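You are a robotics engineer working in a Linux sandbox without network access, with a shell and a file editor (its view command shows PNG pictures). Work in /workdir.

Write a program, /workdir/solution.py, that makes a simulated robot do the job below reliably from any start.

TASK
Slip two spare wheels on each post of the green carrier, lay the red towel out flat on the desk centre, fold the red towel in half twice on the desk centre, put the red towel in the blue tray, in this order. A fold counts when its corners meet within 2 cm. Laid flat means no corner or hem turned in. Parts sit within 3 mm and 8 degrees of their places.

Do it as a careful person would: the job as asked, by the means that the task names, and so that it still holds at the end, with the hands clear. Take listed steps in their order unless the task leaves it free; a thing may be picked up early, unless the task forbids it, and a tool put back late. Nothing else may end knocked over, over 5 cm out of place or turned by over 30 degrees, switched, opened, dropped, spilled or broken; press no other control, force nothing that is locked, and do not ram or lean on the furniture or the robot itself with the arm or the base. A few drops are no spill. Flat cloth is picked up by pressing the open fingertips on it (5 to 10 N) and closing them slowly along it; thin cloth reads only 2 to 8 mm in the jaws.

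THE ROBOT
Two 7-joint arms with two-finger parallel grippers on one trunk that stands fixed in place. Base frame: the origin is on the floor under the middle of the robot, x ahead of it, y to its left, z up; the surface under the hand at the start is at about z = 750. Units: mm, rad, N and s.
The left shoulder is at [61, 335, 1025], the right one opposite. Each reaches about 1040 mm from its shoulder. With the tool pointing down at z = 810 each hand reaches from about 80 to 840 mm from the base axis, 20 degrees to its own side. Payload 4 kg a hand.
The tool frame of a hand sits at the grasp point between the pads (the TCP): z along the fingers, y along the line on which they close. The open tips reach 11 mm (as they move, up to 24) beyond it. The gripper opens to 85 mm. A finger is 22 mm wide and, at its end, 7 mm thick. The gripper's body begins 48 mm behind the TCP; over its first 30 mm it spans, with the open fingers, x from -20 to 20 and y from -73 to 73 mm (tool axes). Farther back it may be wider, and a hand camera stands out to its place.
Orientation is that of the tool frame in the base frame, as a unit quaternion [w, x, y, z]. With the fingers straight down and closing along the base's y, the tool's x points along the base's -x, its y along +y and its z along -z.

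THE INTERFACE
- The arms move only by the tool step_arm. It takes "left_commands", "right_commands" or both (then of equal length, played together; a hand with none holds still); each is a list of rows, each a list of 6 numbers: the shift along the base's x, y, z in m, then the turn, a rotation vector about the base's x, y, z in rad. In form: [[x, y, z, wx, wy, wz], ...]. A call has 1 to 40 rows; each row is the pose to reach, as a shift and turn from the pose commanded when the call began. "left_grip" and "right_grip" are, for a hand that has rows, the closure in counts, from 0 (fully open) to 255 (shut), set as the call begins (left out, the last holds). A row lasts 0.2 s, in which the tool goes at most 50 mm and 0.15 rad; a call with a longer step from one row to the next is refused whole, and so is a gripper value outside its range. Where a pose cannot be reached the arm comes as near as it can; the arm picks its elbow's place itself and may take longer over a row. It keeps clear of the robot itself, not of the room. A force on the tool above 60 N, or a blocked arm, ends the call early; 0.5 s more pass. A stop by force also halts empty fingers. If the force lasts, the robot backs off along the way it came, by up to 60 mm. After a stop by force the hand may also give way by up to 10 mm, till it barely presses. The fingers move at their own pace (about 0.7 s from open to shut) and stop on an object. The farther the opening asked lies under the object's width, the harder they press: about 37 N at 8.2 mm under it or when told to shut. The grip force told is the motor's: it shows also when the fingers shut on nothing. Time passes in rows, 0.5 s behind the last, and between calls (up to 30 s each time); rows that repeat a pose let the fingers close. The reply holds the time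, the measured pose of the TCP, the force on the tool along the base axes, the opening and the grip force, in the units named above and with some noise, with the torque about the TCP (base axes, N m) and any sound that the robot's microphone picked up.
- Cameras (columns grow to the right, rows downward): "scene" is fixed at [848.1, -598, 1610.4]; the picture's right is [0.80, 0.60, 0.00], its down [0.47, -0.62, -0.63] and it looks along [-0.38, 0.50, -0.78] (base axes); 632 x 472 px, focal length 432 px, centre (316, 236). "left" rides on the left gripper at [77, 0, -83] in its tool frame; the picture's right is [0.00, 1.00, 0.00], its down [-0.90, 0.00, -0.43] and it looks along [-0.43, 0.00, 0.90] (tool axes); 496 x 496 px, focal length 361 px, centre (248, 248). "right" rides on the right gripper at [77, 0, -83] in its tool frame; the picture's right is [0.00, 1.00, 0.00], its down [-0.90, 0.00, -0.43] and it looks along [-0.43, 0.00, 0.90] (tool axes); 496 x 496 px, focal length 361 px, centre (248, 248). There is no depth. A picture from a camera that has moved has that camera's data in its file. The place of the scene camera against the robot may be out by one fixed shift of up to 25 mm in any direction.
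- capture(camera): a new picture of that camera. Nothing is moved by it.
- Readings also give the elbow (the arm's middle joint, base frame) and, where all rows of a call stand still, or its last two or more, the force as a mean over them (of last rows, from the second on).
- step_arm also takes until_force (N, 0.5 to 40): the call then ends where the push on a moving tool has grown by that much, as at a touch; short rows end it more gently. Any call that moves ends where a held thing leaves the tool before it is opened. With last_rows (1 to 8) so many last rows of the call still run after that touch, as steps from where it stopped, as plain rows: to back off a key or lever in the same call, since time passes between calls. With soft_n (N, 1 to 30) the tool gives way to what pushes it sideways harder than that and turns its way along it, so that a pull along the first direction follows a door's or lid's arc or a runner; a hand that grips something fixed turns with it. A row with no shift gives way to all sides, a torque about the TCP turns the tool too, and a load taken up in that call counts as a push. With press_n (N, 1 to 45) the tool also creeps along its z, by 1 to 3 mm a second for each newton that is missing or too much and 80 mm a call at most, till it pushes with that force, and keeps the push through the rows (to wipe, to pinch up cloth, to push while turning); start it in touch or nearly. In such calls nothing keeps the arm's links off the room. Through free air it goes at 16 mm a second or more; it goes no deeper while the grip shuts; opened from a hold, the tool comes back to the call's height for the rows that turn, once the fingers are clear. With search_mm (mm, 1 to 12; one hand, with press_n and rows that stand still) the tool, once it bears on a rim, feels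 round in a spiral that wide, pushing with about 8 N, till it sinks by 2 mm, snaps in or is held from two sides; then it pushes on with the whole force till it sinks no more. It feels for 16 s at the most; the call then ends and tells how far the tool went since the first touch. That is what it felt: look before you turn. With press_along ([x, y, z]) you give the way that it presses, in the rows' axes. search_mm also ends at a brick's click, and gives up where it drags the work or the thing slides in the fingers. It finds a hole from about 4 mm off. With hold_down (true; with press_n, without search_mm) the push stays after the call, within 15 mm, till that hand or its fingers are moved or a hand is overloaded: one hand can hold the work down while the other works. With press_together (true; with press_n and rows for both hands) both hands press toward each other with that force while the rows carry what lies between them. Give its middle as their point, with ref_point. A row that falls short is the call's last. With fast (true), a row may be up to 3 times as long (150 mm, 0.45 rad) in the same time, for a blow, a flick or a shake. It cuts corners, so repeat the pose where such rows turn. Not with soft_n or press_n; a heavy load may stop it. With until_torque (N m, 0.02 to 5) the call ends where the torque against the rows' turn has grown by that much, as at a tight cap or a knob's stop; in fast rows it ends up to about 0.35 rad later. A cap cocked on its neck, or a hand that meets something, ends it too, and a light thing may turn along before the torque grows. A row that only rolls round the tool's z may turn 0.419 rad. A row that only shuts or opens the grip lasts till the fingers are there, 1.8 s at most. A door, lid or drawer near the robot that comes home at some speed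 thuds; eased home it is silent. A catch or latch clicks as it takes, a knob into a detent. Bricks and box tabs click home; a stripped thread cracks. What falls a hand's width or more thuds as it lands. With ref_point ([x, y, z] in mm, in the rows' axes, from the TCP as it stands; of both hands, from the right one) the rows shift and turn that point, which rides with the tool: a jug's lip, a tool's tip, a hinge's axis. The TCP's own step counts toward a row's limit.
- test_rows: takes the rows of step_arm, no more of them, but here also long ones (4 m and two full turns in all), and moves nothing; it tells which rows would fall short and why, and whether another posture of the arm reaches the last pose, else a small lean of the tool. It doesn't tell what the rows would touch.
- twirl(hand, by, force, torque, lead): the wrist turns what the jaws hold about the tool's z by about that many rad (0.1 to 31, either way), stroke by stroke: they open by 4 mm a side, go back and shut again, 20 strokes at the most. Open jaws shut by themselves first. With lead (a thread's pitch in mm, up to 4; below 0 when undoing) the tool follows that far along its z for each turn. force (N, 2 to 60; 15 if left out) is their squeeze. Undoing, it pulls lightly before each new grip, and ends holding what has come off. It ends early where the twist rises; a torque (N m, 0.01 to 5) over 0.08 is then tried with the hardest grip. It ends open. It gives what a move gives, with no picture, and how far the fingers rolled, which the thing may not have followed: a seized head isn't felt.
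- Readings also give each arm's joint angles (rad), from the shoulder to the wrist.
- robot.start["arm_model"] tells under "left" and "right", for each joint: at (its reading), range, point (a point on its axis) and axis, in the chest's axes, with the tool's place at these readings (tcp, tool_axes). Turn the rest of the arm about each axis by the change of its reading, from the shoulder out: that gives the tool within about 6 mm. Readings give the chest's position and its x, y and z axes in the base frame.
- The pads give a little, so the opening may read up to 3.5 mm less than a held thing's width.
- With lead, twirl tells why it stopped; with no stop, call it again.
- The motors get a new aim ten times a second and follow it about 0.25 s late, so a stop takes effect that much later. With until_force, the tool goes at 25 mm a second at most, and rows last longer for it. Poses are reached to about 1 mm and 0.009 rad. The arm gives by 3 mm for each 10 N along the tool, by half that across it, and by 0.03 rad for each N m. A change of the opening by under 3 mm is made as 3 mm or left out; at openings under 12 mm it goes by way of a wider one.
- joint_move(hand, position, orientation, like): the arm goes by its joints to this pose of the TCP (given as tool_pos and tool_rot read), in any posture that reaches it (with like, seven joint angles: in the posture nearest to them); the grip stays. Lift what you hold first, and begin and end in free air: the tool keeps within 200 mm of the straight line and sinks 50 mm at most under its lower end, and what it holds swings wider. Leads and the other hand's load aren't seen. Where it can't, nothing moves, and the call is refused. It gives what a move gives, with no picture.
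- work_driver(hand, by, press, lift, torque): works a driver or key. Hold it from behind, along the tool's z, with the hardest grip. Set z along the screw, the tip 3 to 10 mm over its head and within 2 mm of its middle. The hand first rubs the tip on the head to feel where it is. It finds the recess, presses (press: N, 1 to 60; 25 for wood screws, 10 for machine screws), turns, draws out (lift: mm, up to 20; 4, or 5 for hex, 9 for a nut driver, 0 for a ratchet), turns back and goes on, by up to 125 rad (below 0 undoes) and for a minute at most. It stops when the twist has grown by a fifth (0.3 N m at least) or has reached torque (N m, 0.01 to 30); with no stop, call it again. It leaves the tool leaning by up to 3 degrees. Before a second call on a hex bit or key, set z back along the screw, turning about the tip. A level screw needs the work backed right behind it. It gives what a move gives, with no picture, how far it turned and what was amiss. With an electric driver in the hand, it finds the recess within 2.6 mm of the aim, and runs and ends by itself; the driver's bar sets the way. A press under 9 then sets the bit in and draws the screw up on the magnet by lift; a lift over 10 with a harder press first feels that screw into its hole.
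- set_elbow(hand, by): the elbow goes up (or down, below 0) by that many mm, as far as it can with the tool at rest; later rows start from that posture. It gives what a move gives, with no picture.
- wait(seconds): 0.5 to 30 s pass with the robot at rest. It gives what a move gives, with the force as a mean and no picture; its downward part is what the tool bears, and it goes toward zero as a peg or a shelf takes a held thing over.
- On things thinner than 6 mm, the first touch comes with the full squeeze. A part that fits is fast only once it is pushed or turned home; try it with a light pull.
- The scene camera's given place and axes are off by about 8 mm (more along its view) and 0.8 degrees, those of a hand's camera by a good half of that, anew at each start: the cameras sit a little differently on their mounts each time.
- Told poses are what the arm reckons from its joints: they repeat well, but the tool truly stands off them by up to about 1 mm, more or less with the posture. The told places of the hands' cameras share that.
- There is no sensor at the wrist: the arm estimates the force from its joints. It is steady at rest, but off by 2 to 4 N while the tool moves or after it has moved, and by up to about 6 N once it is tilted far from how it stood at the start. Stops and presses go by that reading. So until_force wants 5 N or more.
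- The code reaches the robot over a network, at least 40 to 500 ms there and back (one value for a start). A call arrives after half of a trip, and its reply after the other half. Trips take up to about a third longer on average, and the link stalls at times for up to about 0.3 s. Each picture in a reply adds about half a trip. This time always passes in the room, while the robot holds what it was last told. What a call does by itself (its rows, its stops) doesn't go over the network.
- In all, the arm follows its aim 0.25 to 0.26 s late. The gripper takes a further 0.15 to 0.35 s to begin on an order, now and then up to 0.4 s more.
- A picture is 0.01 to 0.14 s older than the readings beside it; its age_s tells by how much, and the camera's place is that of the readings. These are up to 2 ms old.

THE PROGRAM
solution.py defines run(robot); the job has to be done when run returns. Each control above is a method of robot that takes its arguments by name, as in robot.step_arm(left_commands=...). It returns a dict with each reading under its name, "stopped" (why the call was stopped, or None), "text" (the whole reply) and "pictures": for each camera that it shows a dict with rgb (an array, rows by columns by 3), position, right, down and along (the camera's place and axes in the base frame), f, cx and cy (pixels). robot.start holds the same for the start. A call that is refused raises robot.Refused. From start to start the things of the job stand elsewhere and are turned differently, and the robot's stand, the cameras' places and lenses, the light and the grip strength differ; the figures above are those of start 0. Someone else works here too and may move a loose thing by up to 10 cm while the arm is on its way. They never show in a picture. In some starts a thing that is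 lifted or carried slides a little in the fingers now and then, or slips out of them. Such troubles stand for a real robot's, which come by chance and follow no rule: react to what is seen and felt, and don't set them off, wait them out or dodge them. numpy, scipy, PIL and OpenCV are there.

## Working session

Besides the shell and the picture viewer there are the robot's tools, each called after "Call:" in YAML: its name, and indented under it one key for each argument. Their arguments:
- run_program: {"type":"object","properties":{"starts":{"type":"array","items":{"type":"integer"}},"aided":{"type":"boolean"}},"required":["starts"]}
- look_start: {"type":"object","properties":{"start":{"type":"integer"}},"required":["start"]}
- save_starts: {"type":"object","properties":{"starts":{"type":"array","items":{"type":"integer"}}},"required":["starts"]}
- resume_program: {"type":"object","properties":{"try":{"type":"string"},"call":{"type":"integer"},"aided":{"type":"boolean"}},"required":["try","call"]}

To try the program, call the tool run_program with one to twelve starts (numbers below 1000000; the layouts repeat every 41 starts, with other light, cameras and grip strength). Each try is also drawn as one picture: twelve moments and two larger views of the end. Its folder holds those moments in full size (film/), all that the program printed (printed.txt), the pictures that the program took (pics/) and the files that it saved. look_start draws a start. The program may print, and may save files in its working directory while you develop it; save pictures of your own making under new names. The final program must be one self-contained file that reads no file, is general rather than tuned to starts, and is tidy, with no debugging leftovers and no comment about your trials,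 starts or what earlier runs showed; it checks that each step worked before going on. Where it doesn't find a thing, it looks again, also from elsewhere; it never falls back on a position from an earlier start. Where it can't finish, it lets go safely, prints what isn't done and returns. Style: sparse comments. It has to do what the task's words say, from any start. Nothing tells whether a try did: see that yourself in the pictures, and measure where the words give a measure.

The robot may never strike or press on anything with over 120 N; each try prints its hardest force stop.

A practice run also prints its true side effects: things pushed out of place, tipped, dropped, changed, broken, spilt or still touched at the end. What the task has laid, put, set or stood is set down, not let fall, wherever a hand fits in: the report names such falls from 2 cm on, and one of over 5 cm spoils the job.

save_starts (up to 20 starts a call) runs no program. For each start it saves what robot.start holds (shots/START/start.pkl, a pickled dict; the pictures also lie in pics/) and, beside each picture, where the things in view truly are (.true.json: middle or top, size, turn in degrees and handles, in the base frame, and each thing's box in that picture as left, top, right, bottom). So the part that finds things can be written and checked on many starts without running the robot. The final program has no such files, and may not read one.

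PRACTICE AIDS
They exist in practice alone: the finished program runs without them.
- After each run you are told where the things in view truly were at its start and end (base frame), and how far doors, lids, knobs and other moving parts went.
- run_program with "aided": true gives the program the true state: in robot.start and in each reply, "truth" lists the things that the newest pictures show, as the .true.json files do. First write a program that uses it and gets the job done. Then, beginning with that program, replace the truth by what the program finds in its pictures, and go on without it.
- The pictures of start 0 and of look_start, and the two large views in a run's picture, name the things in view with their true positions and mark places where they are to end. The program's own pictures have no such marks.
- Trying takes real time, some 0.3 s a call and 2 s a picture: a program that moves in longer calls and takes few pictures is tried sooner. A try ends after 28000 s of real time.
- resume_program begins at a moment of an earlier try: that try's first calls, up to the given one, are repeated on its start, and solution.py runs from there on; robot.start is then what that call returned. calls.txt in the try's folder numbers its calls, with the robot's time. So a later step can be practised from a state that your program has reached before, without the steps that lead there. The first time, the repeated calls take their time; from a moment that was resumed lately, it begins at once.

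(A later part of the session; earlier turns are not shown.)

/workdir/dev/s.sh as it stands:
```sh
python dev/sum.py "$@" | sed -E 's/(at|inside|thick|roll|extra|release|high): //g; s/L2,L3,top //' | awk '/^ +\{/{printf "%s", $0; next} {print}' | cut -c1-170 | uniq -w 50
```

```bash
cd /workdir; cat src/40_rig.py src/50_wheels.py src/90_run.py; cat dev/r_full.py; cat dev/sum.py
```

```text
# ---------------------------------------------------------------- arms

FAR, NEAR = 695., 300.
OUTWARD = {'left': 1, 'right': -1}
HAND_BALLS = np.array([[0, 0, 12, 13], [0, 20, 12, 13], [0, -20, 12, 13], [0, 30, -15, 18], [0, -30, -15, 18], [0, 38, -45, 25], [0, -38, -45, 25],
                       [0, 0, -80, 44], [80, 0, -92, 28], [0, 0, -130, 44], [50, 22, -172, 25], [50, -22, -172, 25], [0, 0, -180, 46],
                       [0, 0, -235, 46], [0, 0, -300, 56]], float)


def pointing(side, tilt=0.):
    """Fingers down, the camera toward the heading side, the fingers tilted toward it."""
    return Rot.from_euler('ZYX', [side, -tilt, 180], degrees=True)


def bearing(hand, point):
    return heading(np.asarray(point)[:2] - SHOULDER[hand][:2])


def wrist(place, turn):
    return place - 310 * turn.apply(UP)


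def stretch(hand, place, turn):
    return norm(wrist(place, turn) - SHOULDER[hand])


def balls(place, turn):
    """The middles of the balls that stand for a hand."""
    return place[..., None, :] + HAND_BALLS[:, :3] @ np.swapaxes(turn.as_matrix(), -1, -2)


def gap(first, second):
    """The room between two hands, given as balls."""
    return (norm(first[..., None, :] - second[..., None, :, :]) - HAND_BALLS[:, 3:] - HAND_BALLS[:, 3]).min((-1, -2))


def reaching(hand, tips, turn):
    """The pose with the shut fingertips at a point, leaned as little as the arm's reach allows."""
    leans = np.array(sorted(range(-30, 73, 2), key=abs))
    turns = Rot.from_rotvec(np.radians(leans)[:, None] * at(toward(bearing(hand, tips) - 90), 0)) * turn
    places = tips - turns.apply(24 * UP)
    reach = stretch(hand, places, turns)
    best = np.maximum(np.maximum(reach - FAR + 12, NEAR + 12 - reach), 0).argmin()
    return places[best], turns[best]


def lean_and_side(hand, place, turn):
    """A turn as lean and camera heading, counted so that the camera never swings past the shoulder."""
    lean = swing(-UP, turn.apply(UP))
    side, away = heading((lean.inv() * turn).apply([1, 0, 0])), bearing(hand, wrist(place, turn))
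    return np.append(lean.as_rotvec(), np.radians(away + (side - away + 180) % 360 - 180))


def turn_of(lean_and_side):
    return Rot.from_rotvec(lean_and_side[:3]) * pointing(np.degrees(lean_and_side[3]))


def viewpoint(hand, target, distance, side, tilt=25., above=0.):
    """The pose within reach, with about this tilt, that shows the target so many degrees above the picture's middle."""
    poses, sight = [], Rot.from_euler('y', above, degrees=True).apply(LENS_ALONG)
    for t in range(-15, 81 - int(above), 2):
        turn = pointing(side, t)
        place = target - turn.apply(LENS_AT + distance * sight)
        place = place + turn.apply(sight) * max(0, DESK + 125 - place[2]) / turn.apply(sight)[2]
        reach = stretch(hand, place, turn)
        poses.append((abs(t - tilt) + 5 * max(reach - FAR, NEAR + 20 - reach, 0), place, turn))
    return min(poses, key=lambda p: p[0])[1:]


class Rig:
    """The robot, with moves to absolute poses and corrected cameras."""

    def __init__(self, robot):
        self.robot, self.state = robot, dict(robot.start)
        self.errors = {camera: np.zeros(6) for camera in (*HANDS, 'scene')}

    def call(self, name, **arguments):
        reply = getattr(self.robot, name)(**arguments)
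        self.state.update(reply)
        LOG('  stop', self.state['clock'], reply['stopped'][:110]) if reply.get('stopped') else None
        LOG('  SHORT', self.state['clock'], [l[:200] for l in reply['text'].split('\n') if 'reach' in l]) if 'reach' in reply['text'] else None
        return reply

    def place(self, hand):
        return np.array(self.state[hand + '_tool_pos'], float)

    def turn(self, hand):
        return Rot.from_quat(np.roll(self.state[hand + '_tool_rot'], -1))

    def pose(self, hand):
        return self.place(hand), self.turn(hand)

    def opening(self, hand):
        return float(self.state[hand + '_width'])

    def rows(self, ways, pace, hold):
        rows, last = {hand: [] for hand in ways}, {hand: self.pose(hand) for hand in ways}
        for goals in zip(*ways.values()):
            legs, n = {}, 1
            for hand, (place, turn) in zip(ways, goals):
                a, b = lean_and_side(hand, *last[hand]), lean_and_side(hand, place, turn)
                if abs(b[3] - a[3]) > 5.7:
                    b[3] -= np.sign(b[3] - a[3]) * 2 * np.pi
                legs[hand] = np.append(last[hand][0], a), np.append(place, b)
                n = max(n, norm(place - last[hand][0]) / pace, (norm(b[:3] - a[:3]) + abs(b[3] - a[3])) / .135)
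                last[hand] = place, turn
            for hand, (a, b) in legs.items():
                for x in np.linspace(a, b, int(np.ceil(n)) + 1)[1:]:
                    rows[hand].append((x[:3], turn_of(x[3:])))
        return {hand: way + way[-1:] * hold for hand, way in rows.items()}

    def follow(self, ways, pace=40., hold=0, grip=None, **options):
        """Lead each hand through its list of poses. Returns why the move was stopped, or None."""
        rows, start = self.rows(ways, pace, hold), {hand: self.pose(hand) for hand in ways}
        while any(rows.values()):
            steps = {hand: np.array([[*(p - start[hand][0]) / 1000, *(r * start[hand][1].inv()).as_rotvec()]
                                     for p, r in way[:40]]) for hand, way in rows.items()}
            n = min(np.append(norm(s[:, 3:]) > 2.9, True).argmax() for s in steps.values())
            orders = {hand + '_commands': s[:n].tolist() for hand, s in steps.items()}
            for hand in ways:
                opening = grip.get(hand) if isinstance(grip, dict) else grip
                if opening is not None:
                    orders[hand + '_grip'] = int(np.interp(opening, [0, 45.6, 85.2], [228, 120, 0])) if opening else 255
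            stopped = self.call('step_arm', **orders, **options).get('stopped')
            if stopped:
                return stopped
            start, rows = {hand: way[n - 1] for hand, way in rows.items()}, {hand: way[n:] for hand, way in rows.items()}
        return None

    def move(self, goals, **options):
        return self.follow({hand: [pose] for hand, pose in goals.items()}, **options)

    def room(self, ways):
        """The least room between the hands while they follow these ways."""
        rows = self.rows({hand: ways.get(hand, [self.pose(hand)] * len(next(iter(ways.values())))) for hand in HANDS}, 25., 0)
        return min(gap(balls(*a), balls(*b)) for a, b in zip(*rows.values()))

    def travel(self, goals, **options):
        """Move both hands through free air, together or in the order that keeps them apart."""
        orders = [{hand: [goals[hand]] for hand in HANDS}]
        orders += [{first: [goals[first]] * 2, second: [self.pose(second), goals[second]]} for first, second in (HANDS, HANDS[::-1])]
        return self.follow(max(orders, key=lambda ways: round(min(self.room(ways), 40) / 4)), **options)

    def shift(self, shifts, **options):
        return self.move({hand: (self.place(hand) + by, self.turn(hand)) for hand, by in shifts.items()}, **options)

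    def stay(self, hands, **options):
        return self.shift({hand: 0 for hand in hands}, **options)

    def settle(self, goals, within=.8, **options):
        """Move, and correct till the hands are there."""
        for _ in range(4):
            stopped = self.move(goals, hold=1, **options)
            if stopped or all(norm(self.place(h) - p) < within and (self.turn(h) * r.inv()).magnitude() < .02 for h, (p, r) in goals.items()):
                return stopped
        return None

    def repose(self, hand, place, turn):
        """Go to a pose with the elbow up and the wrist in the middle of its range."""
        base = np.radians(bearing(hand, wrist(place, turn))) * (1 if hand == 'right' else -1)
        try:
            self.call('joint_move', hand=hand, position=place.tolist(), orientation=np.roll(turn.as_quat(), 1).tolist(),
                      like=[float(base), .6, 0., 1.4, 0., 1.2, 0.])
        except self.robot.Refused:
            self.move({hand: (place, turn)})

    def unwind(self):
        """Give the plain posture back to an arm whose joints have drifted toward their ends."""
        for hand in HANDS:
            LOG('joints', hand, np.array(self.state[hand + '_joint angles']))
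            if np.any(np.abs(self.state[hand + '_joint angles'])[:5:2] > [1.9, 1.3, 2.2]):
                self.repose(hand, *self.pose(hand))
                LOG('joints anew', hand, np.array(self.state[hand + '_joint angles']))

    def look(self, camera):
        """A picture, taken with the camera at rest."""
        for _ in range(5):
            before = self.pose(camera) if camera in HANDS else None
            picture = self.call('capture', camera=camera)['pictures'][camera]
            if before is None or (norm(self.place(camera) - before[0]) < .45 and (self.turn(camera) * before[1].inv()).magnitude() < .004):
                break
        view = View(picture, self.errors[camera])
        if camera in HANDS:
            view.hide_fingers(*self.pose(camera), self.opening(camera))
        LOG('  look', camera, self.state['clock'], [(t['own_corners'], t['lies_open'], t['top_z']) for t in self.state.get('truth', []) if t['name'] == 'red towel'])
        return view

    def look_from(self, hand, pose, **options):
        self.move({hand: pose}, hold=2, **options)
        return self.look(hand)

    def calibrate(self, hand, middle):
        away, views = bearing(hand, middle), []
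        for distance, side, tilt, aside in ((380, 0, 25, 0), (300, -65, 25, -40), (260, 0, 25, -90), (260, 0, 5, 0),
                                            (260, 0, 45, 0), (260, 0, 25, 90), (300, 65, 25, 40)):
            pose = viewpoint(hand, middle + at(aside * toward(away + 90), 0), distance, away + side, tilt)
            if stretch(hand, *pose) < FAR + 15:
                views.append(self.look_from(hand, pose))
        error = mount_error(views, middle) if len(views) > 2 else None
        if error is not None:
            self.errors[hand] = error
        LOG('calibrated', hand, len(views), self.errors[hand][:3], np.degrees(self.errors[hand][3:]))


def parking(hand):
    return np.array([430., 480. * OUTWARD[hand], 1080.]), pointing(20 * OUTWARD[hand], 10)


# ---------------------------------------------------------------- wheels onto the posts

WHEEL_OPENING = 64.
HAND_BOXES = np.array([[[-11, 30, -22], [11, 41, 19]], [[-20, 30, -48], [20, 68, -22]], [[-38, 0, -120], [100, 73, -48]]])


class Mounting:
    hand = 'right'

    def __init__(self, rig):
        self.rig, self.carrier, self.middle, self.source = rig, None, None, None

    def locate(self):
        """Find the carrier, and calibrate the camera on the things round it."""
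        rig = self.rig
        pictures = rig.robot.start['pictures']
        views = (View(pictures[camera]) for camera in ('right', 'scene', 'left') if camera in pictures)
        sweep = (rig.look_from(self.hand, viewpoint(self.hand, at(SHOULDER[self.hand][:2] + 520 * toward(a), DESK), 480, a))
                 for a in (0, -35, -70, 25))
        for view in itertools.chain(views, sweep):
            self.carrier = spot_carrier(view)
            if self.carrier:
                break
        else:
            raise GiveUp('the carrier was not found')
        near = [w.top for w in spot_wheels(view) if norm(w.top - self.carrier.top) < 280]
        self.middle = at(np.mean([self.carrier.top, *near], 0), DESK + 12)
        rig.repose(self.hand, *viewpoint(self.hand, self.middle, 380, bearing(self.hand, self.middle)))
        rig.calibrate(self.hand, self.middle)

    def overviews(self):
        away = bearing(self.hand, self.middle)
        for distance, aside in ((380, 0), (480, 0), (420, 160), (420, -160)):
            target = self.middle + at(aside * toward(away + 90) + (distance - 380) * -.5 * toward(away), 0)
            yield self.rig.look_from(self.hand, viewpoint(self.hand, target, distance, away))

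    def loose_wheels(self, view):
        wheels = [w.refined([view]) for w in spot_wheels(view)]
        return [w for w in wheels if w and abs(w.top[2] - DESK - 30) < 22 and w.has_bore(view)
                and all(norm((w.top - self.carrier.on_post(post, 24))[:2]) > 20 for post in (0, 1))]

    def see_carrier(self):
        """Measure the carrier and count its wheels from above, wherever it stands now."""
        known = self.carrier
        for distance, aside in ((250, 0), (250, 25), (400, 0), (250, 0), (260, -25), (480, 0), (250, 0), (230, 15)):
            target = known.top + aside * known.across
            view = self.rig.look_from(self.hand, viewpoint(self.hand, target, distance, bearing(self.hand, target), 8, 17))
            spotted = spot_carrier(view, known)
            guesses = [known, spotted] if spotted else [known]
            if spotted and norm(spotted.top - known.top) > 12:
                guesses.reverse()
            found = next((c for guess in guesses for c in [guess.counted(view).refined([view])] if c), None)
            LOG('carrier', found and (found.load, found.top, found.axis, heading(found.along)), spotted and spotted.top)
            if found and distance < 300 and norm(found.top - target) < 40:
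                self.carrier = found
                return
            known = found or spotted or known
        raise GiveUp('the carrier could not be seen clearly')

    def lean(self):
        """How far the fingers must tilt for the hand to reach both posts."""
        def reach(tilt):
            return max(stretch(self.hand, top, swing(UP, self.carrier.axis) * pointing(bearing(self.hand, top), tilt))
                       for top in (self.carrier.on_post(post, 100) for post in (0, 1)))
        return next((tilt for tilt in range(0, 30, 3) if reach(tilt) < FAR - 15), 30)

    def grasp(self, wheel, others):
        """The pose for taking a wheel that leaves most room beside the fingers, and that room."""
        carrier, lean, away = self.carrier, self.lean(), bearing(self.hand, wheel.top)
        things = [w.circle(TYRE) for w in others] + [carrier.on_post(p, h)[None] for p in (0, 1) for h in range(0, 61, 6)]
        things += [carrier.upper_wheel(p).circle(TYRE) - d * UP for p in np.flatnonzero(carrier.load) for d in (0, 12, 24)]
        things += [np.linspace(a, b, 20) for a, b in itertools.combinations(carrier.corners()[::2], 2)]
        things, options = np.concatenate(things), []
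        for side in range(-90, 91, 10):
            turn = swing(UP, wheel.axis) * pointing(away + side, lean)
            place = wheel.top - wheel.axis * (10 - 8 * np.sin(np.radians(lean))) - turn.apply(12 * UP)
            local = turn.inv().apply(things - place)
            local[:, 1] = abs(local[:, 1])
            room = norm(np.maximum(np.maximum(HAND_BOXES[:, :1] - local, local - HAND_BOXES[:, 1:]), 0)).min()
            reach = stretch(self.hand, place, turn)
            options.append((min(room, 9) - abs(side) / 60 - max(reach - FAR, NEAR - reach, 0) / 5, place, turn))
        return max(options, key=lambda o: o[0])

    def pick(self):
        """Take a loose wheel. Returns it in the tool's frame, or None."""
        rig, hand = self.rig, self.hand
        wheels = next((found for view in self.overviews() for found in [self.loose_wheels(view)] if found), None)
        if not wheels:
            raise GiveUp('no loose wheel was found')
        wheel = max(wheels, key=lambda w: self.grasp(w, [o for o in wheels if o is not w])[0] - norm(w.top - self.carrier.top) / 100)
        others = [Wheel(at(w.top, DESK + 31), w.axis) for w in wheels if w is not wheel]
        first = rig.look_from(hand, viewpoint(hand, wheel.top, 210, bearing(hand, wheel.top)), grip=WHEEL_OPENING)
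        wheel = next((w for w in self.loose_wheels(first) if norm((w.top - wheel.top)[:2]) < 15), None)
        if not wheel:
            return None
        _, place, turn = self.grasp(wheel, others)
        rig.settle({hand: (place + 62 * wheel.axis, turn)})
        second = rig.look(hand)
        seen = wheel.refined([second])
        if not seen or norm(seen.top - wheel.top) > 7:
            return None
        wheel = seen.refined([first, second]) or seen
        _, place, turn = self.grasp(wheel, others)
        rig.settle({hand: (place + 30 * wheel.axis, turn)}, pace=20)
        seen = wheel.refined([rig.look(hand)])
        LOG('wheel', wheel.top, wheel.tilt, seen and (seen.top - wheel.top), 'lean', self.lean())
        if seen and norm(seen.top - wheel.top) < 4 and not rig.move({hand: (place, turn)}, pace=5, until_force=12):
            rig.stay([hand], grip=0)
            LOG('grip', rig.opening(hand))
            if 44 < rig.opening(hand) < 53:
                held = Wheel(rig.turn(hand).inv().apply(wheel.top - rig.place(hand)), rig.turn(hand).inv().apply(wheel.axis))
                self.source = rig.pose(hand)
                rig.shift({hand: 15 * wheel.axis}, pace=8)
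                rig.shift({hand: 85 * UP}, pace=25)
                return held
            rig.stay([hand], grip=WHEEL_OPENING)
        rig.shift({hand: 70 * wheel.axis}, pace=20)
        return None

    def in_hand(self, held, view):
        """How the wheel sits in the fingers now, or None if it is gone."""
        place, turn = self.rig.pose(self.hand)
        if self.rig.opening(self.hand) < 20:
            return None
        guess = Wheel(place + turn.apply(held.top), turn.apply(held.axis))
        for wheel in [guess] + [w for w in spot_wheels(view, guess.top[2]) if norm(w.top - guess.top) < 35]:
            seen = wheel.refined([view])
            if seen:
                return Wheel(turn.inv().apply(seen.top - place), turn.inv().apply(seen.axis))
        return None

    def over_post(self, held, height):
        """The pose that has the held wheel's upper face on the post's axis at this height."""
        top = self.carrier.on_post(np.argmin(self.carrier.load), height + LIP)
        turn = pointing(bearing(self.hand, top), self.lean())
        turn = swing(turn.apply(held.axis), self.carrier.axis) * turn
        return top - turn.apply(held.top), turn

    def line_up(self, held):
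        """Bring the wheel just over the post. Returns how it is held, or None if it was lost."""
        rig, hand = self.rig, self.hand
        for _ in range(4):
            self.see_carrier()
            for gap in (25, 7, 7):
                if rig.opening(hand) < 20:
                    return None
                rig.settle({hand: self.over_post(held, POST_HIGH + WHEEL_HIGH + gap)}, within=.5, pace=25 if gap > 10 else 8)
                view, before = rig.look(hand), held
                held = self.in_hand(held, view)
                LOG('held', gap, held and (held.top, held.axis, held.top - before.top))
                if not held:
                    return None
                if not self.carrier.stands(view):
                    LOG('carrier moved')
                    break
                if gap < 10 and norm(held.top - before.top) < 1 and between(held.axis, before.axis) < 2:
                    return held
            rig.shift({hand: 25 * UP})
        return held

    def slip_on(self, held):
        """Lower the wheel along the post and let go. Returns False if it did not find the post."""
        rig, hand, axis = self.rig, self.hand, self.carrier.axis
        seat, turn = self.over_post(held, WHEEL_HIGH * (min(self.carrier.load) + 1))
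        start = rig.place(hand)
        rig.move({hand: (seat - 3 * axis, turn)}, pace=5, until_force=9)
        LOG('down', (rig.place(hand) - seat) @ axis, rig.state['right_ft_force'], rig.state['stopped'])
        if (rig.place(hand) - seat) @ axis > 3:
            rig.stay([hand], press_n=10, search_mm=4, press_along=(-axis).tolist(), hold=3)
            LOG('search', (rig.place(hand) - seat) @ axis, rig.state['text'][-300:])
        if (start - rig.place(hand)) @ axis < 20 and rig.opening(hand) > 20:
            rig.shift({hand: 30 * axis}, pace=10)
            return False
        if (rig.place(hand) - seat) @ axis > 3:
            rig.move({hand: (rig.place(hand) - ((rig.place(hand) - seat) @ axis + 3) * axis, turn)}, pace=5, until_force=14, soft_n=5)
        rig.stay([hand], grip=WHEEL_OPENING)
        rig.shift({hand: 85 * axis}, pace=15)
        return True

    def put_back(self):
        """Set a wheel that is still in the hand down where it was taken."""
        rig, hand = self.rig, self.hand
        if 20 < rig.opening(hand) < 56:
            place, turn = self.source
            rig.follow({hand: [(at(rig.place(hand), DESK + 170), rig.turn(hand)), (at(place, DESK + 170), turn), (place + 45 * UP, turn)]}, pace=25)
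            rig.move({hand: (place - 3 * UP, turn)}, pace=5, until_force=8)
            rig.stay([hand], grip=WHEEL_OPENING)
            rig.shift({hand: 85 * UP}, pace=15)
        rig.stay([hand], grip=WHEEL_OPENING)

    def mount(self, held):
        for _ in range(4):
            held = self.line_up(held)
            if not held or self.slip_on(held):
                return

    def run(self):
        self.locate()
        for _ in range(14):
            self.see_carrier()
            if self.carrier.load == (2, 2):
                return
            held = self.pick()
            if held:
                try:
                    self.mount(held)
                finally:
                    self.put_back()
        raise GiveUp('not all four wheels are on the posts')




# ---------------------------------------------------------------- the job

def withdraw(rig):
    """Set down any cloth that is still held, open the hands and take them clear."""
    holding = [hand for hand in HANDS if 1.2 < rig.opening(hand) < 30]
    if holding:
        rig.move({hand: (at(rig.place(hand), DESK + 45), rig.turn(hand)) for hand in holding}, pace=5, until_force=8)
        rig.stay(holding, grip=40)
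    rig.move({hand: (at(rig.place(hand), max(rig.place(hand)[2], DESK + 200)), rig.turn(hand)) for hand in HANDS}, pace=25)
    rig.travel({hand: parking(hand) for hand in HANDS}, grip=85)


def run(robot):
    rig, left = Rig(robot), ['wheels on the posts', 'towel laid flat, folded twice and put in the tray']
    try:
        rig.repose('left', *parking('left'))
        mounting = Mounting(rig)
        mounting.run()
        left.pop(0)
        Laundry(rig, mounting.carrier).run()
        left.pop(0)
    except (GiveUp, robot.Refused) as reason:
        print(f"Not done: {'; '.join(left)} ({reason})")
    withdraw(rig)


# ---------------------------------------------------------------- the job

def withdraw(rig):
    """Set down any cloth that is still held, open the hands and take them clear."""
    holding = [hand for hand in HANDS if 1.2 < rig.opening(hand) < 30]
    if holding:
        rig.move({hand: (at(rig.place(hand), DESK + 45), rig.turn(hand)) for hand in holding}, pace=5, until_force=8)
        rig.stay(holding, grip=40)
    rig.move({hand: (at(rig.place(hand), max(rig.place(hand)[2], DESK + 200)), rig.turn(hand)) for hand in HANDS}, pace=25)
    rig.travel({hand: parking(hand) for hand in HANDS}, grip=85)


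def run(robot):
    rig, left = Rig(robot), ['wheels on the posts', 'towel laid flat, folded twice and put in the tray']
    try:
        rig.repose('left', *parking('left'))
        mounting = Mounting(rig)
        mounting.run()
        left.pop(0)
        Laundry(rig, mounting.carrier).run()
        left.pop(0)
    except (GiveUp, robot.Refused) as reason:
        print(f"Not done: {'; '.join(left)} ({reason})")
    withdraw(rig)


P = dict(aim=30.5, skew=5.5, shift=10, fore=16, over=47, back=50, slack=8, cross=False, a=32, b=58, slacks=(17, 17, 18))
import sys,re,ast,glob,numpy as np
run=sys.argv[1]
num=lambda l:[float(x) for x in re.findall(r'-?\d+\.?\d*',l)]
I=lambda a:str(np.round(a).astype(int).tolist()).replace(', ',',')
for s in sys.argv[2:] or sorted((f.split('start')[1] for f in glob.glob(f'/workdir/runs/{run}_start*')),key=int):
    last=None; rounds=''; o=None; out=[]; jaws=''; seen=''
    for l in open(f'/workdir/runs/{run}_start{s}/log.txt'):
        l=l.rstrip()
        if l.startswith('  look'):
            t=ast.literal_eval(l[l.index('['):])
            if t: last=np.array(t[0][0],float)
        elif l.startswith('frame'): A=np.reshape(num(l),(2,2)); A=A/np.linalg.norm(A,axis=1)[:,None]
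        elif l.startswith('choose'): rounds+='2' if "'left'" in l and "'right'" in l else ('l' if "'left'" in l else 'r')
        elif l.startswith('matched'):
            out.append(f' rounds {rounds}'); rounds=''
            if last is not None:
                P=last[:,:2]@A.T; k=np.argsort(P[:,0]); n,f=k[:2],k[2:]; f=f[np.argsort(-P[f,1])]; n=n[np.argsort(-P[n,1])]; o=[f[0],n[0],n[1],f[1]]
        elif l.startswith('pinched'): jaws=' '.join('%.0f'%x for x in num(l))
        elif 'SHORT' in l: out.append('\n'+re.sub(r'hand out of reach.*\(row \d+:','',l)[:100])
        elif l.startswith('verdict'): out.append(('\n ' if '{' in l else ' ')+l[7:130].replace("'",''))
        elif re.match('first_fold|second_fold|stow',l):
            name,ok=l.split()[:2]; v=num(l)
            if ok!='True': out.append(f'\n   {name} {ok} jaws {jaws}'); continue
            if last is None: out.append(f'\n   {name[:4]} jaws {jaws} dims {I(v[8:12])}'); continue
            C=last[o]
            if name=='stow':
                Q=np.reshape(v[:8],(4,2)); d=np.array([Q[2]-Q[0],Q[0]-Q[1]]); d/=np.linalg.norm(d,axis=1)[:,None]; d=np.r_[d,-d]; A=d[(A@d.T).argmax(1)]
            R=(C[:,:2]-C[0,:2])@A.T; D=np.linalg.norm(R[:,None]-R,axis=2)
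            if name=='first_fold': out.append(f'\n   f1 target {I(R[1])} source {I(R[2]-R[3])} jaws {jaws} dims {I(v[8:12])}')
            else: out.append(f'\n   {name[:4]} MAX {D.max():.0f} jaws {jaws} L2,L3,top {I(R[1:])} z {I(C[:,2]-750)} dims {I(v[8:12])}')
    print('==',s,''.join(out), f'\n  rounds {rounds} unfinished' if rounds else '')
```

```bash
cd /workdir; bash dev/s.sh 061; nproc; free -g | head -2
```

```text
== 40  rounds 222l22ll2
   f1 target [-4,7] source [4,10] jaws 4 4 dims [187,187,280,281]  gap [10. 14.]
   seco MAX 20 jaws 6 8 [[-2,8],[5,10],[0,-9]] z [3,8,13,20] dims [198,195,133,149]  gap [19. 11.] rounds 2222
   f1 target [-2,6] source [4,12] jaws 4 5 dims [187,183,278,281]  gap [ 4. 11.]
   seco MAX 14 jaws 8 10 [[-2,6],[5,5],[-2,-7]] z [3,10,15,29] dims [198,198,136,142]  gap [10. 11.]
   stow MAX 51 jaws 20 [[8,47],[18,47],[12,44]] z [7,7,11,21] dims [183,193,133,115]  gap [8.]  in tray [110.  74.] 
== 79  rounds 22
   f1 target [1,10] source [10,14] jaws 5 4 dims [186,185,279,286]  gap [ 2. 20.] rounds 222222rlrr222
   f1 target [0,8] source [5,11] jaws 4 5 dims [187,186,278,283]  gap [ 4. 14.]
   seco MAX 17 jaws 7 9 [[3,9],[10,9],[7,-7]] z [3,9,14,23] dims [198,196,133,146]  gap [15.  9.]
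   stow MAX 15 jaws 18 [[2,3],[9,2],[4,-12]] z [8,15,21,24] dims [194,191,131,144]  gap [13.]  in tray [110.  80.] 
== 80  rounds 2
   f1 target [7,10] source [22,12] jaws 4 4 dims [201,194,279,275]  gap [ 4. 29.] rounds 22
   f1 target [0,9] source [4,12] jaws 4 4 dims [196,199,277,282]  gap [ 2. 13.]
  SHORT 430.1 ['right  the arm would meet the other arm; short by 20.0 mm and 0.0 rad)']
   seco MAX 19 jaws 6 9 [[-1,9],[12,12],[8,-7]] z [3,8,11,27] dims [208,205,128,146] rounds 2222
   f1 target [1,8] source [3,13] jaws 4 4 dims [187,184,277,280]  gap [ 4. 16.]
  SHORT 674.2 ['right  the arm would meet the other arm; short by 12.0 mm and 0.0 rad)']
   seco MAX 22 jaws 7 8 [[0,8],[11,18],[9,2]] z [3,7,8,20] dims [191,202,138,151]  gap [13. 18.] 
== 82  rounds 22
   f1 target [1,4] source [5,15] jaws 4 4 dims [185,186,279,281]  gap [ 4. 16.]
   seco MAX 15 jaws 6 8 [[1,5],[12,-4],[7,-9]] z [3,11,14,27] dims [199,201,135,139]  gap [19. 14.] rounds 222
   f1 target [-2,7] source [0,10] jaws 4 4 dims [196,198,282,283]  gap [ 3. 13.]
   seco MAX 17 jaws 8 8 [[-1,8],[8,14],[7,-3]] z [3,8,11,27] dims [206,184,126,148]  gap [16. 15.]
   stow MAX 17 jaws 15 [[3,3],[15,6],[13,-11]] z [7,13,16,31] dims [204,196,133,146]  gap [17.]  in tray [107.  80.] 
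== 83  rounds 22
   f1 target [-3,10] source [6,9] jaws 4 4 dims [182,185,277,276]  gap [ 4. 12.]
   seco MAX 25 jaws 10 8 [[-5,11],[13,2],[6,-11]] z [3,7,21,28] dims [200,197,136,139]  gap [16. 14.]
   stow MAX 47 jaws 17 [[0,47],[19,32],[10,25]] z [7,7,11,24] dims [187,192,134,135]  gap [25.] rounds l22222
   f1 target [2,8] source [1,9] jaws 4 4 dims [196,199,277,279]  gap [ 8. 10.]
   seco MAX 22 jaws 7 8 [[1,8],[12,16],[13,-6]] z [3,8,10,28] dims [208,203,121,150]  gap [20. 16.] rounds 2222l2222
   f1 target [2,7] source [5,8] jaws 4 4 dims [199,198,277,278]  gap [ 5. 12.]
   seco MAX 19 jaws 7 8 [[1,7],[14,10],[11,-9]] z [3,8,11,28] dims [208,202,123,144]  gap [16. 12.]
   stow MAX 16 jaws 18 [[3,3],[15,4],[10,-11]] z [8,14,19,25] dims [207,190,131,146]  gap [14.]  in tray [107.  76.] 
== 84  rounds 2
   f1 target [3,9] source [13,15] jaws 4 4 dims [198,195,278,285]  gap [ 3. 22.] rounds 2222
   f1 target [-1,13] source [5,11] jaws 4 4 dims [185,183,281,282]  gap [ 3. 14.]
   seco MAX 21 jaws 6 8 [[-2,13],[12,17],[8,2]] z [3,8,11,23] dims [196,199,137,150]  gap [13. 15.]
   stow False jaws 14 rounds 222
   f1 target [0,11] source [4,10] jaws 5 4 dims [197,199,281,284]  gap [ 4. 16.]
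   seco MAX 17 jaws 6 8 [[0,11],[11,13],[7,-4]] z [3,7,8,28] dims [206,202,123,147] 
== 85  rounds 22
   f1 target [-1,8] source [0,10] jaws 4 4 dims [185,184,279,281]  gap [ 2. 10.]
   seco MAX 16 jaws 7 10 [[0,8],[10,8],[8,-6]] z [3,9,13,28] dims [196,197,136,143]  gap [12. 12.]
   stow MAX 10 jaws 16 [[0,2],[9,3],[7,-3]] z [7,13,19,27] dims [185,191,131,127]  gap [7.]  in tray [105.  78.] 
== 86  rounds 22
   f1 target [-2,9] source [3,10] jaws 4 4 dims [186,186,280,277]  gap [ 3. 14.]
   seco MAX 17 jaws 7 9 [[0,9],[9,9],[6,-7]] z [3,9,13,28] dims [196,198,136,144]  gap [13. 12.]
   stow MAX 13 jaws 19 [[-2,3],[7,5],[5,-8]] z [7,15,20,26] dims [191,203,138,138]  gap [12.]  in tray [109.  76.] 
== 87  rounds 22
   first_fold False jaws 3 3 rounds 
   first_fold False jaws 4 3 rounds 
   first_fold False jaws 3 4 
== 88  rounds 22
   f1 target [-4,6] source [4,16] jaws 6 4 dims [186,183,281,283]  gap [ 8. 17.]
   second_fold False jaws 5 9 rounds 22
   f1 target [-5,6] source [4,11] jaws 5 4 dims [186,184,279,277]  gap [ 8. 14.]
   seco MAX 19 jaws 13 9 [[-6,9],[8,0],[1,-9]] z [3,11,22,29] dims [200,200,137,141]  gap [16. 10.]
   stow MAX 51 jaws 20 [[5,51],[22,43],[16,39]] z [7,7,10,20] dims [184,192,135,118]  gap [9.]  in tray [105.  83.] 
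== 89  rounds 222
   f1 target [1,6] source [6,12] jaws 4 4 dims [187,185,279,280]  gap [ 5. 14.]
   seco MAX 18 jaws 7 9 [[2,7],[13,12],[6,-1]] z [3,9,13,27] dims [198,202,135,147]  gap [13. 17.]
   stow MAX 18 jaws 17 [[4,2],[18,4],[11,-6]] z [7,13,21,25] dims [194,198,134,140]  gap [12.]  in tray [113.  80.] 
== 90  rounds 222
   f1 target [1,-1] source [-4,17] jaws 4 4 dims [197,198,281,276]  gap [ 2. 18.]
   seco MAX 18 jaws 7 9 [[1,0],[11,5],[16,-10]] z [3,8,12,27] dims [212,199,131,143] rounds 222222
   f1 target [-3,8] source [-2,12] jaws 4 4 dims [194,198,283,282]  gap [ 4. 12.]
   seco MAX 17 jaws 7 12 [[-4,9],[9,2],[5,-5]] z [3,8,10,26] dims [206,194,133,140]  gap [ 6. 12.]
   stow MAX 17 jaws 20 [[-4,7],[11,-1],[3,-5]] z [7,14,17,27] dims [208,192,132,140]  gap [10.]  in tray [110.  78.] 
2
               total        used        free      shared  buff/cache   available
Mem:               3           0           3           0           0           3
```

```bash
cd /workdir; ls runs | sed 's/_start.*//' | sort | uniq -c | tail -22 | tr '\n' ' '; echo; for r in 052 055 056 057 058 059; do f=$(ls -d runs/${r}_* | head -1); echo "--- $r"; awk '/def stow/,/return True/' $f/solution.py | sed -n 2,40p | cut -c1-210 | grep -v LOG | md5sum; grep -h "^P = \|^VAR" $f/solution.py | cut -c1-250; done; f=$(ls -d runs/057_* | head -1); awk '/def stow/,/return True/' $f/solution.py
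```

```text
      1 040       1 041       8 042      10 043       1 044      10 045       1 046       2 047       1 048      12 049      12 050      12 051       1 052       1 053       1 054      12 055      12 056       1 057       1 058       1 059      12 060      12 061 
--- 052
fa097ef603d40e4d7dabea6574da927a  -
P = dict(a=32, b=58, aim=33, skew=3, shift=11, fore=13, over=47, back=50, slack=3, cross=False)
--- 055
7b31da88dacab5cdeb60f74f80d3a94a  -
P = dict(aim=33, skew=3, shift=11, fore=13, over=46, back=50, slack=3, cross=False, at=.5, inside=25, opening=76, least=5, thick=12, roll=20, extra=0, release=76)
--- 056
869ad2ceb410b6663f0997d4fc640515  -
P = dict(aim=33, skew=3, shift=15, fore=13, over=39, back=50, slack=8, cross=False, at=.5, inside=25, opening=76, least=5, thick=12, roll=20, end=20, high=60, pace=15, release=76)
--- 057
9602e4a79b60b3a792d913518a19bcb4  -
P = dict(cross=False, at=.5, inside=25, opening=76, least=5, thick=12, roll=20, end=20, high=115, pace=15, release=64, anchor=0, unanchor=0)
--- 058
9602e4a79b60b3a792d913518a19bcb4  -
P = dict(cross=False)
--- 059
9602e4a79b60b3a792d913518a19bcb4  -
P = dict(cross=False)
    def stow(self, towel):
        """Take all layers at the middle of the last fold, and draw the towel into the tray with the corners trailing."""
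        near, far, along, aside = self.frame(towel)
        self.find_tray()
        rig, hand, (tray, lengthwise), k = self.rig, self.bearer, self.desk.tray, (far @ aside).argmin()
        point, depth = far[k] + P['at'] * (near[k] - far[k]) + P['inside'] * aside, norm(far[0] - far[1])
        turn = reaching(hand, at(point, 760), pointing(heading(along)))[1]
        if not self.pinch({hand: (point, turn)}, P['opening'], P['least'], P['thick'], aside, P['anchor'] * aside):
            return False
        way = [(at(self.tips(hand)[:2] - back * aside, DESK + z), leaning(aside, P['roll']) * turn) for back, z in ((10, 60), (30, P['high']))]
        spin = heading(lengthwise) - heading(aside if self.crosswise else along)
        along, aside = toward(heading(along) + spin), toward(heading(aside) + spin)
        goal, turn = tray - (depth / 2 - P['end']) * aside + (.5 - P['at']) * 195 * along, leaning(aside, P['roll']) * pointing(heading(along))
        way += [(at(goal + back * aside, DESK + z), turn) for back, z in ((175, P['high']), (120, P['high']), (85, 98), (45, 66), (15, 42), (0, 30))]
        if self.carry({hand: way}, P['pace']):
            rig.shift({hand: -16 * UP}, pace=6, until_force=8)
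            rig.stay([hand], hold=4, **SMOOTH)
            LOG('pressed', self.tips(hand), rig.opening(hand))
            for width in np.arange(28, P['release'] + 1, 12):
                rig.shift({hand: at(-P['unanchor'] * aside, 0)}, hold=2, grip=width, **SMOOTH)
        self.let_go([hand], P['release'])
        return True
```

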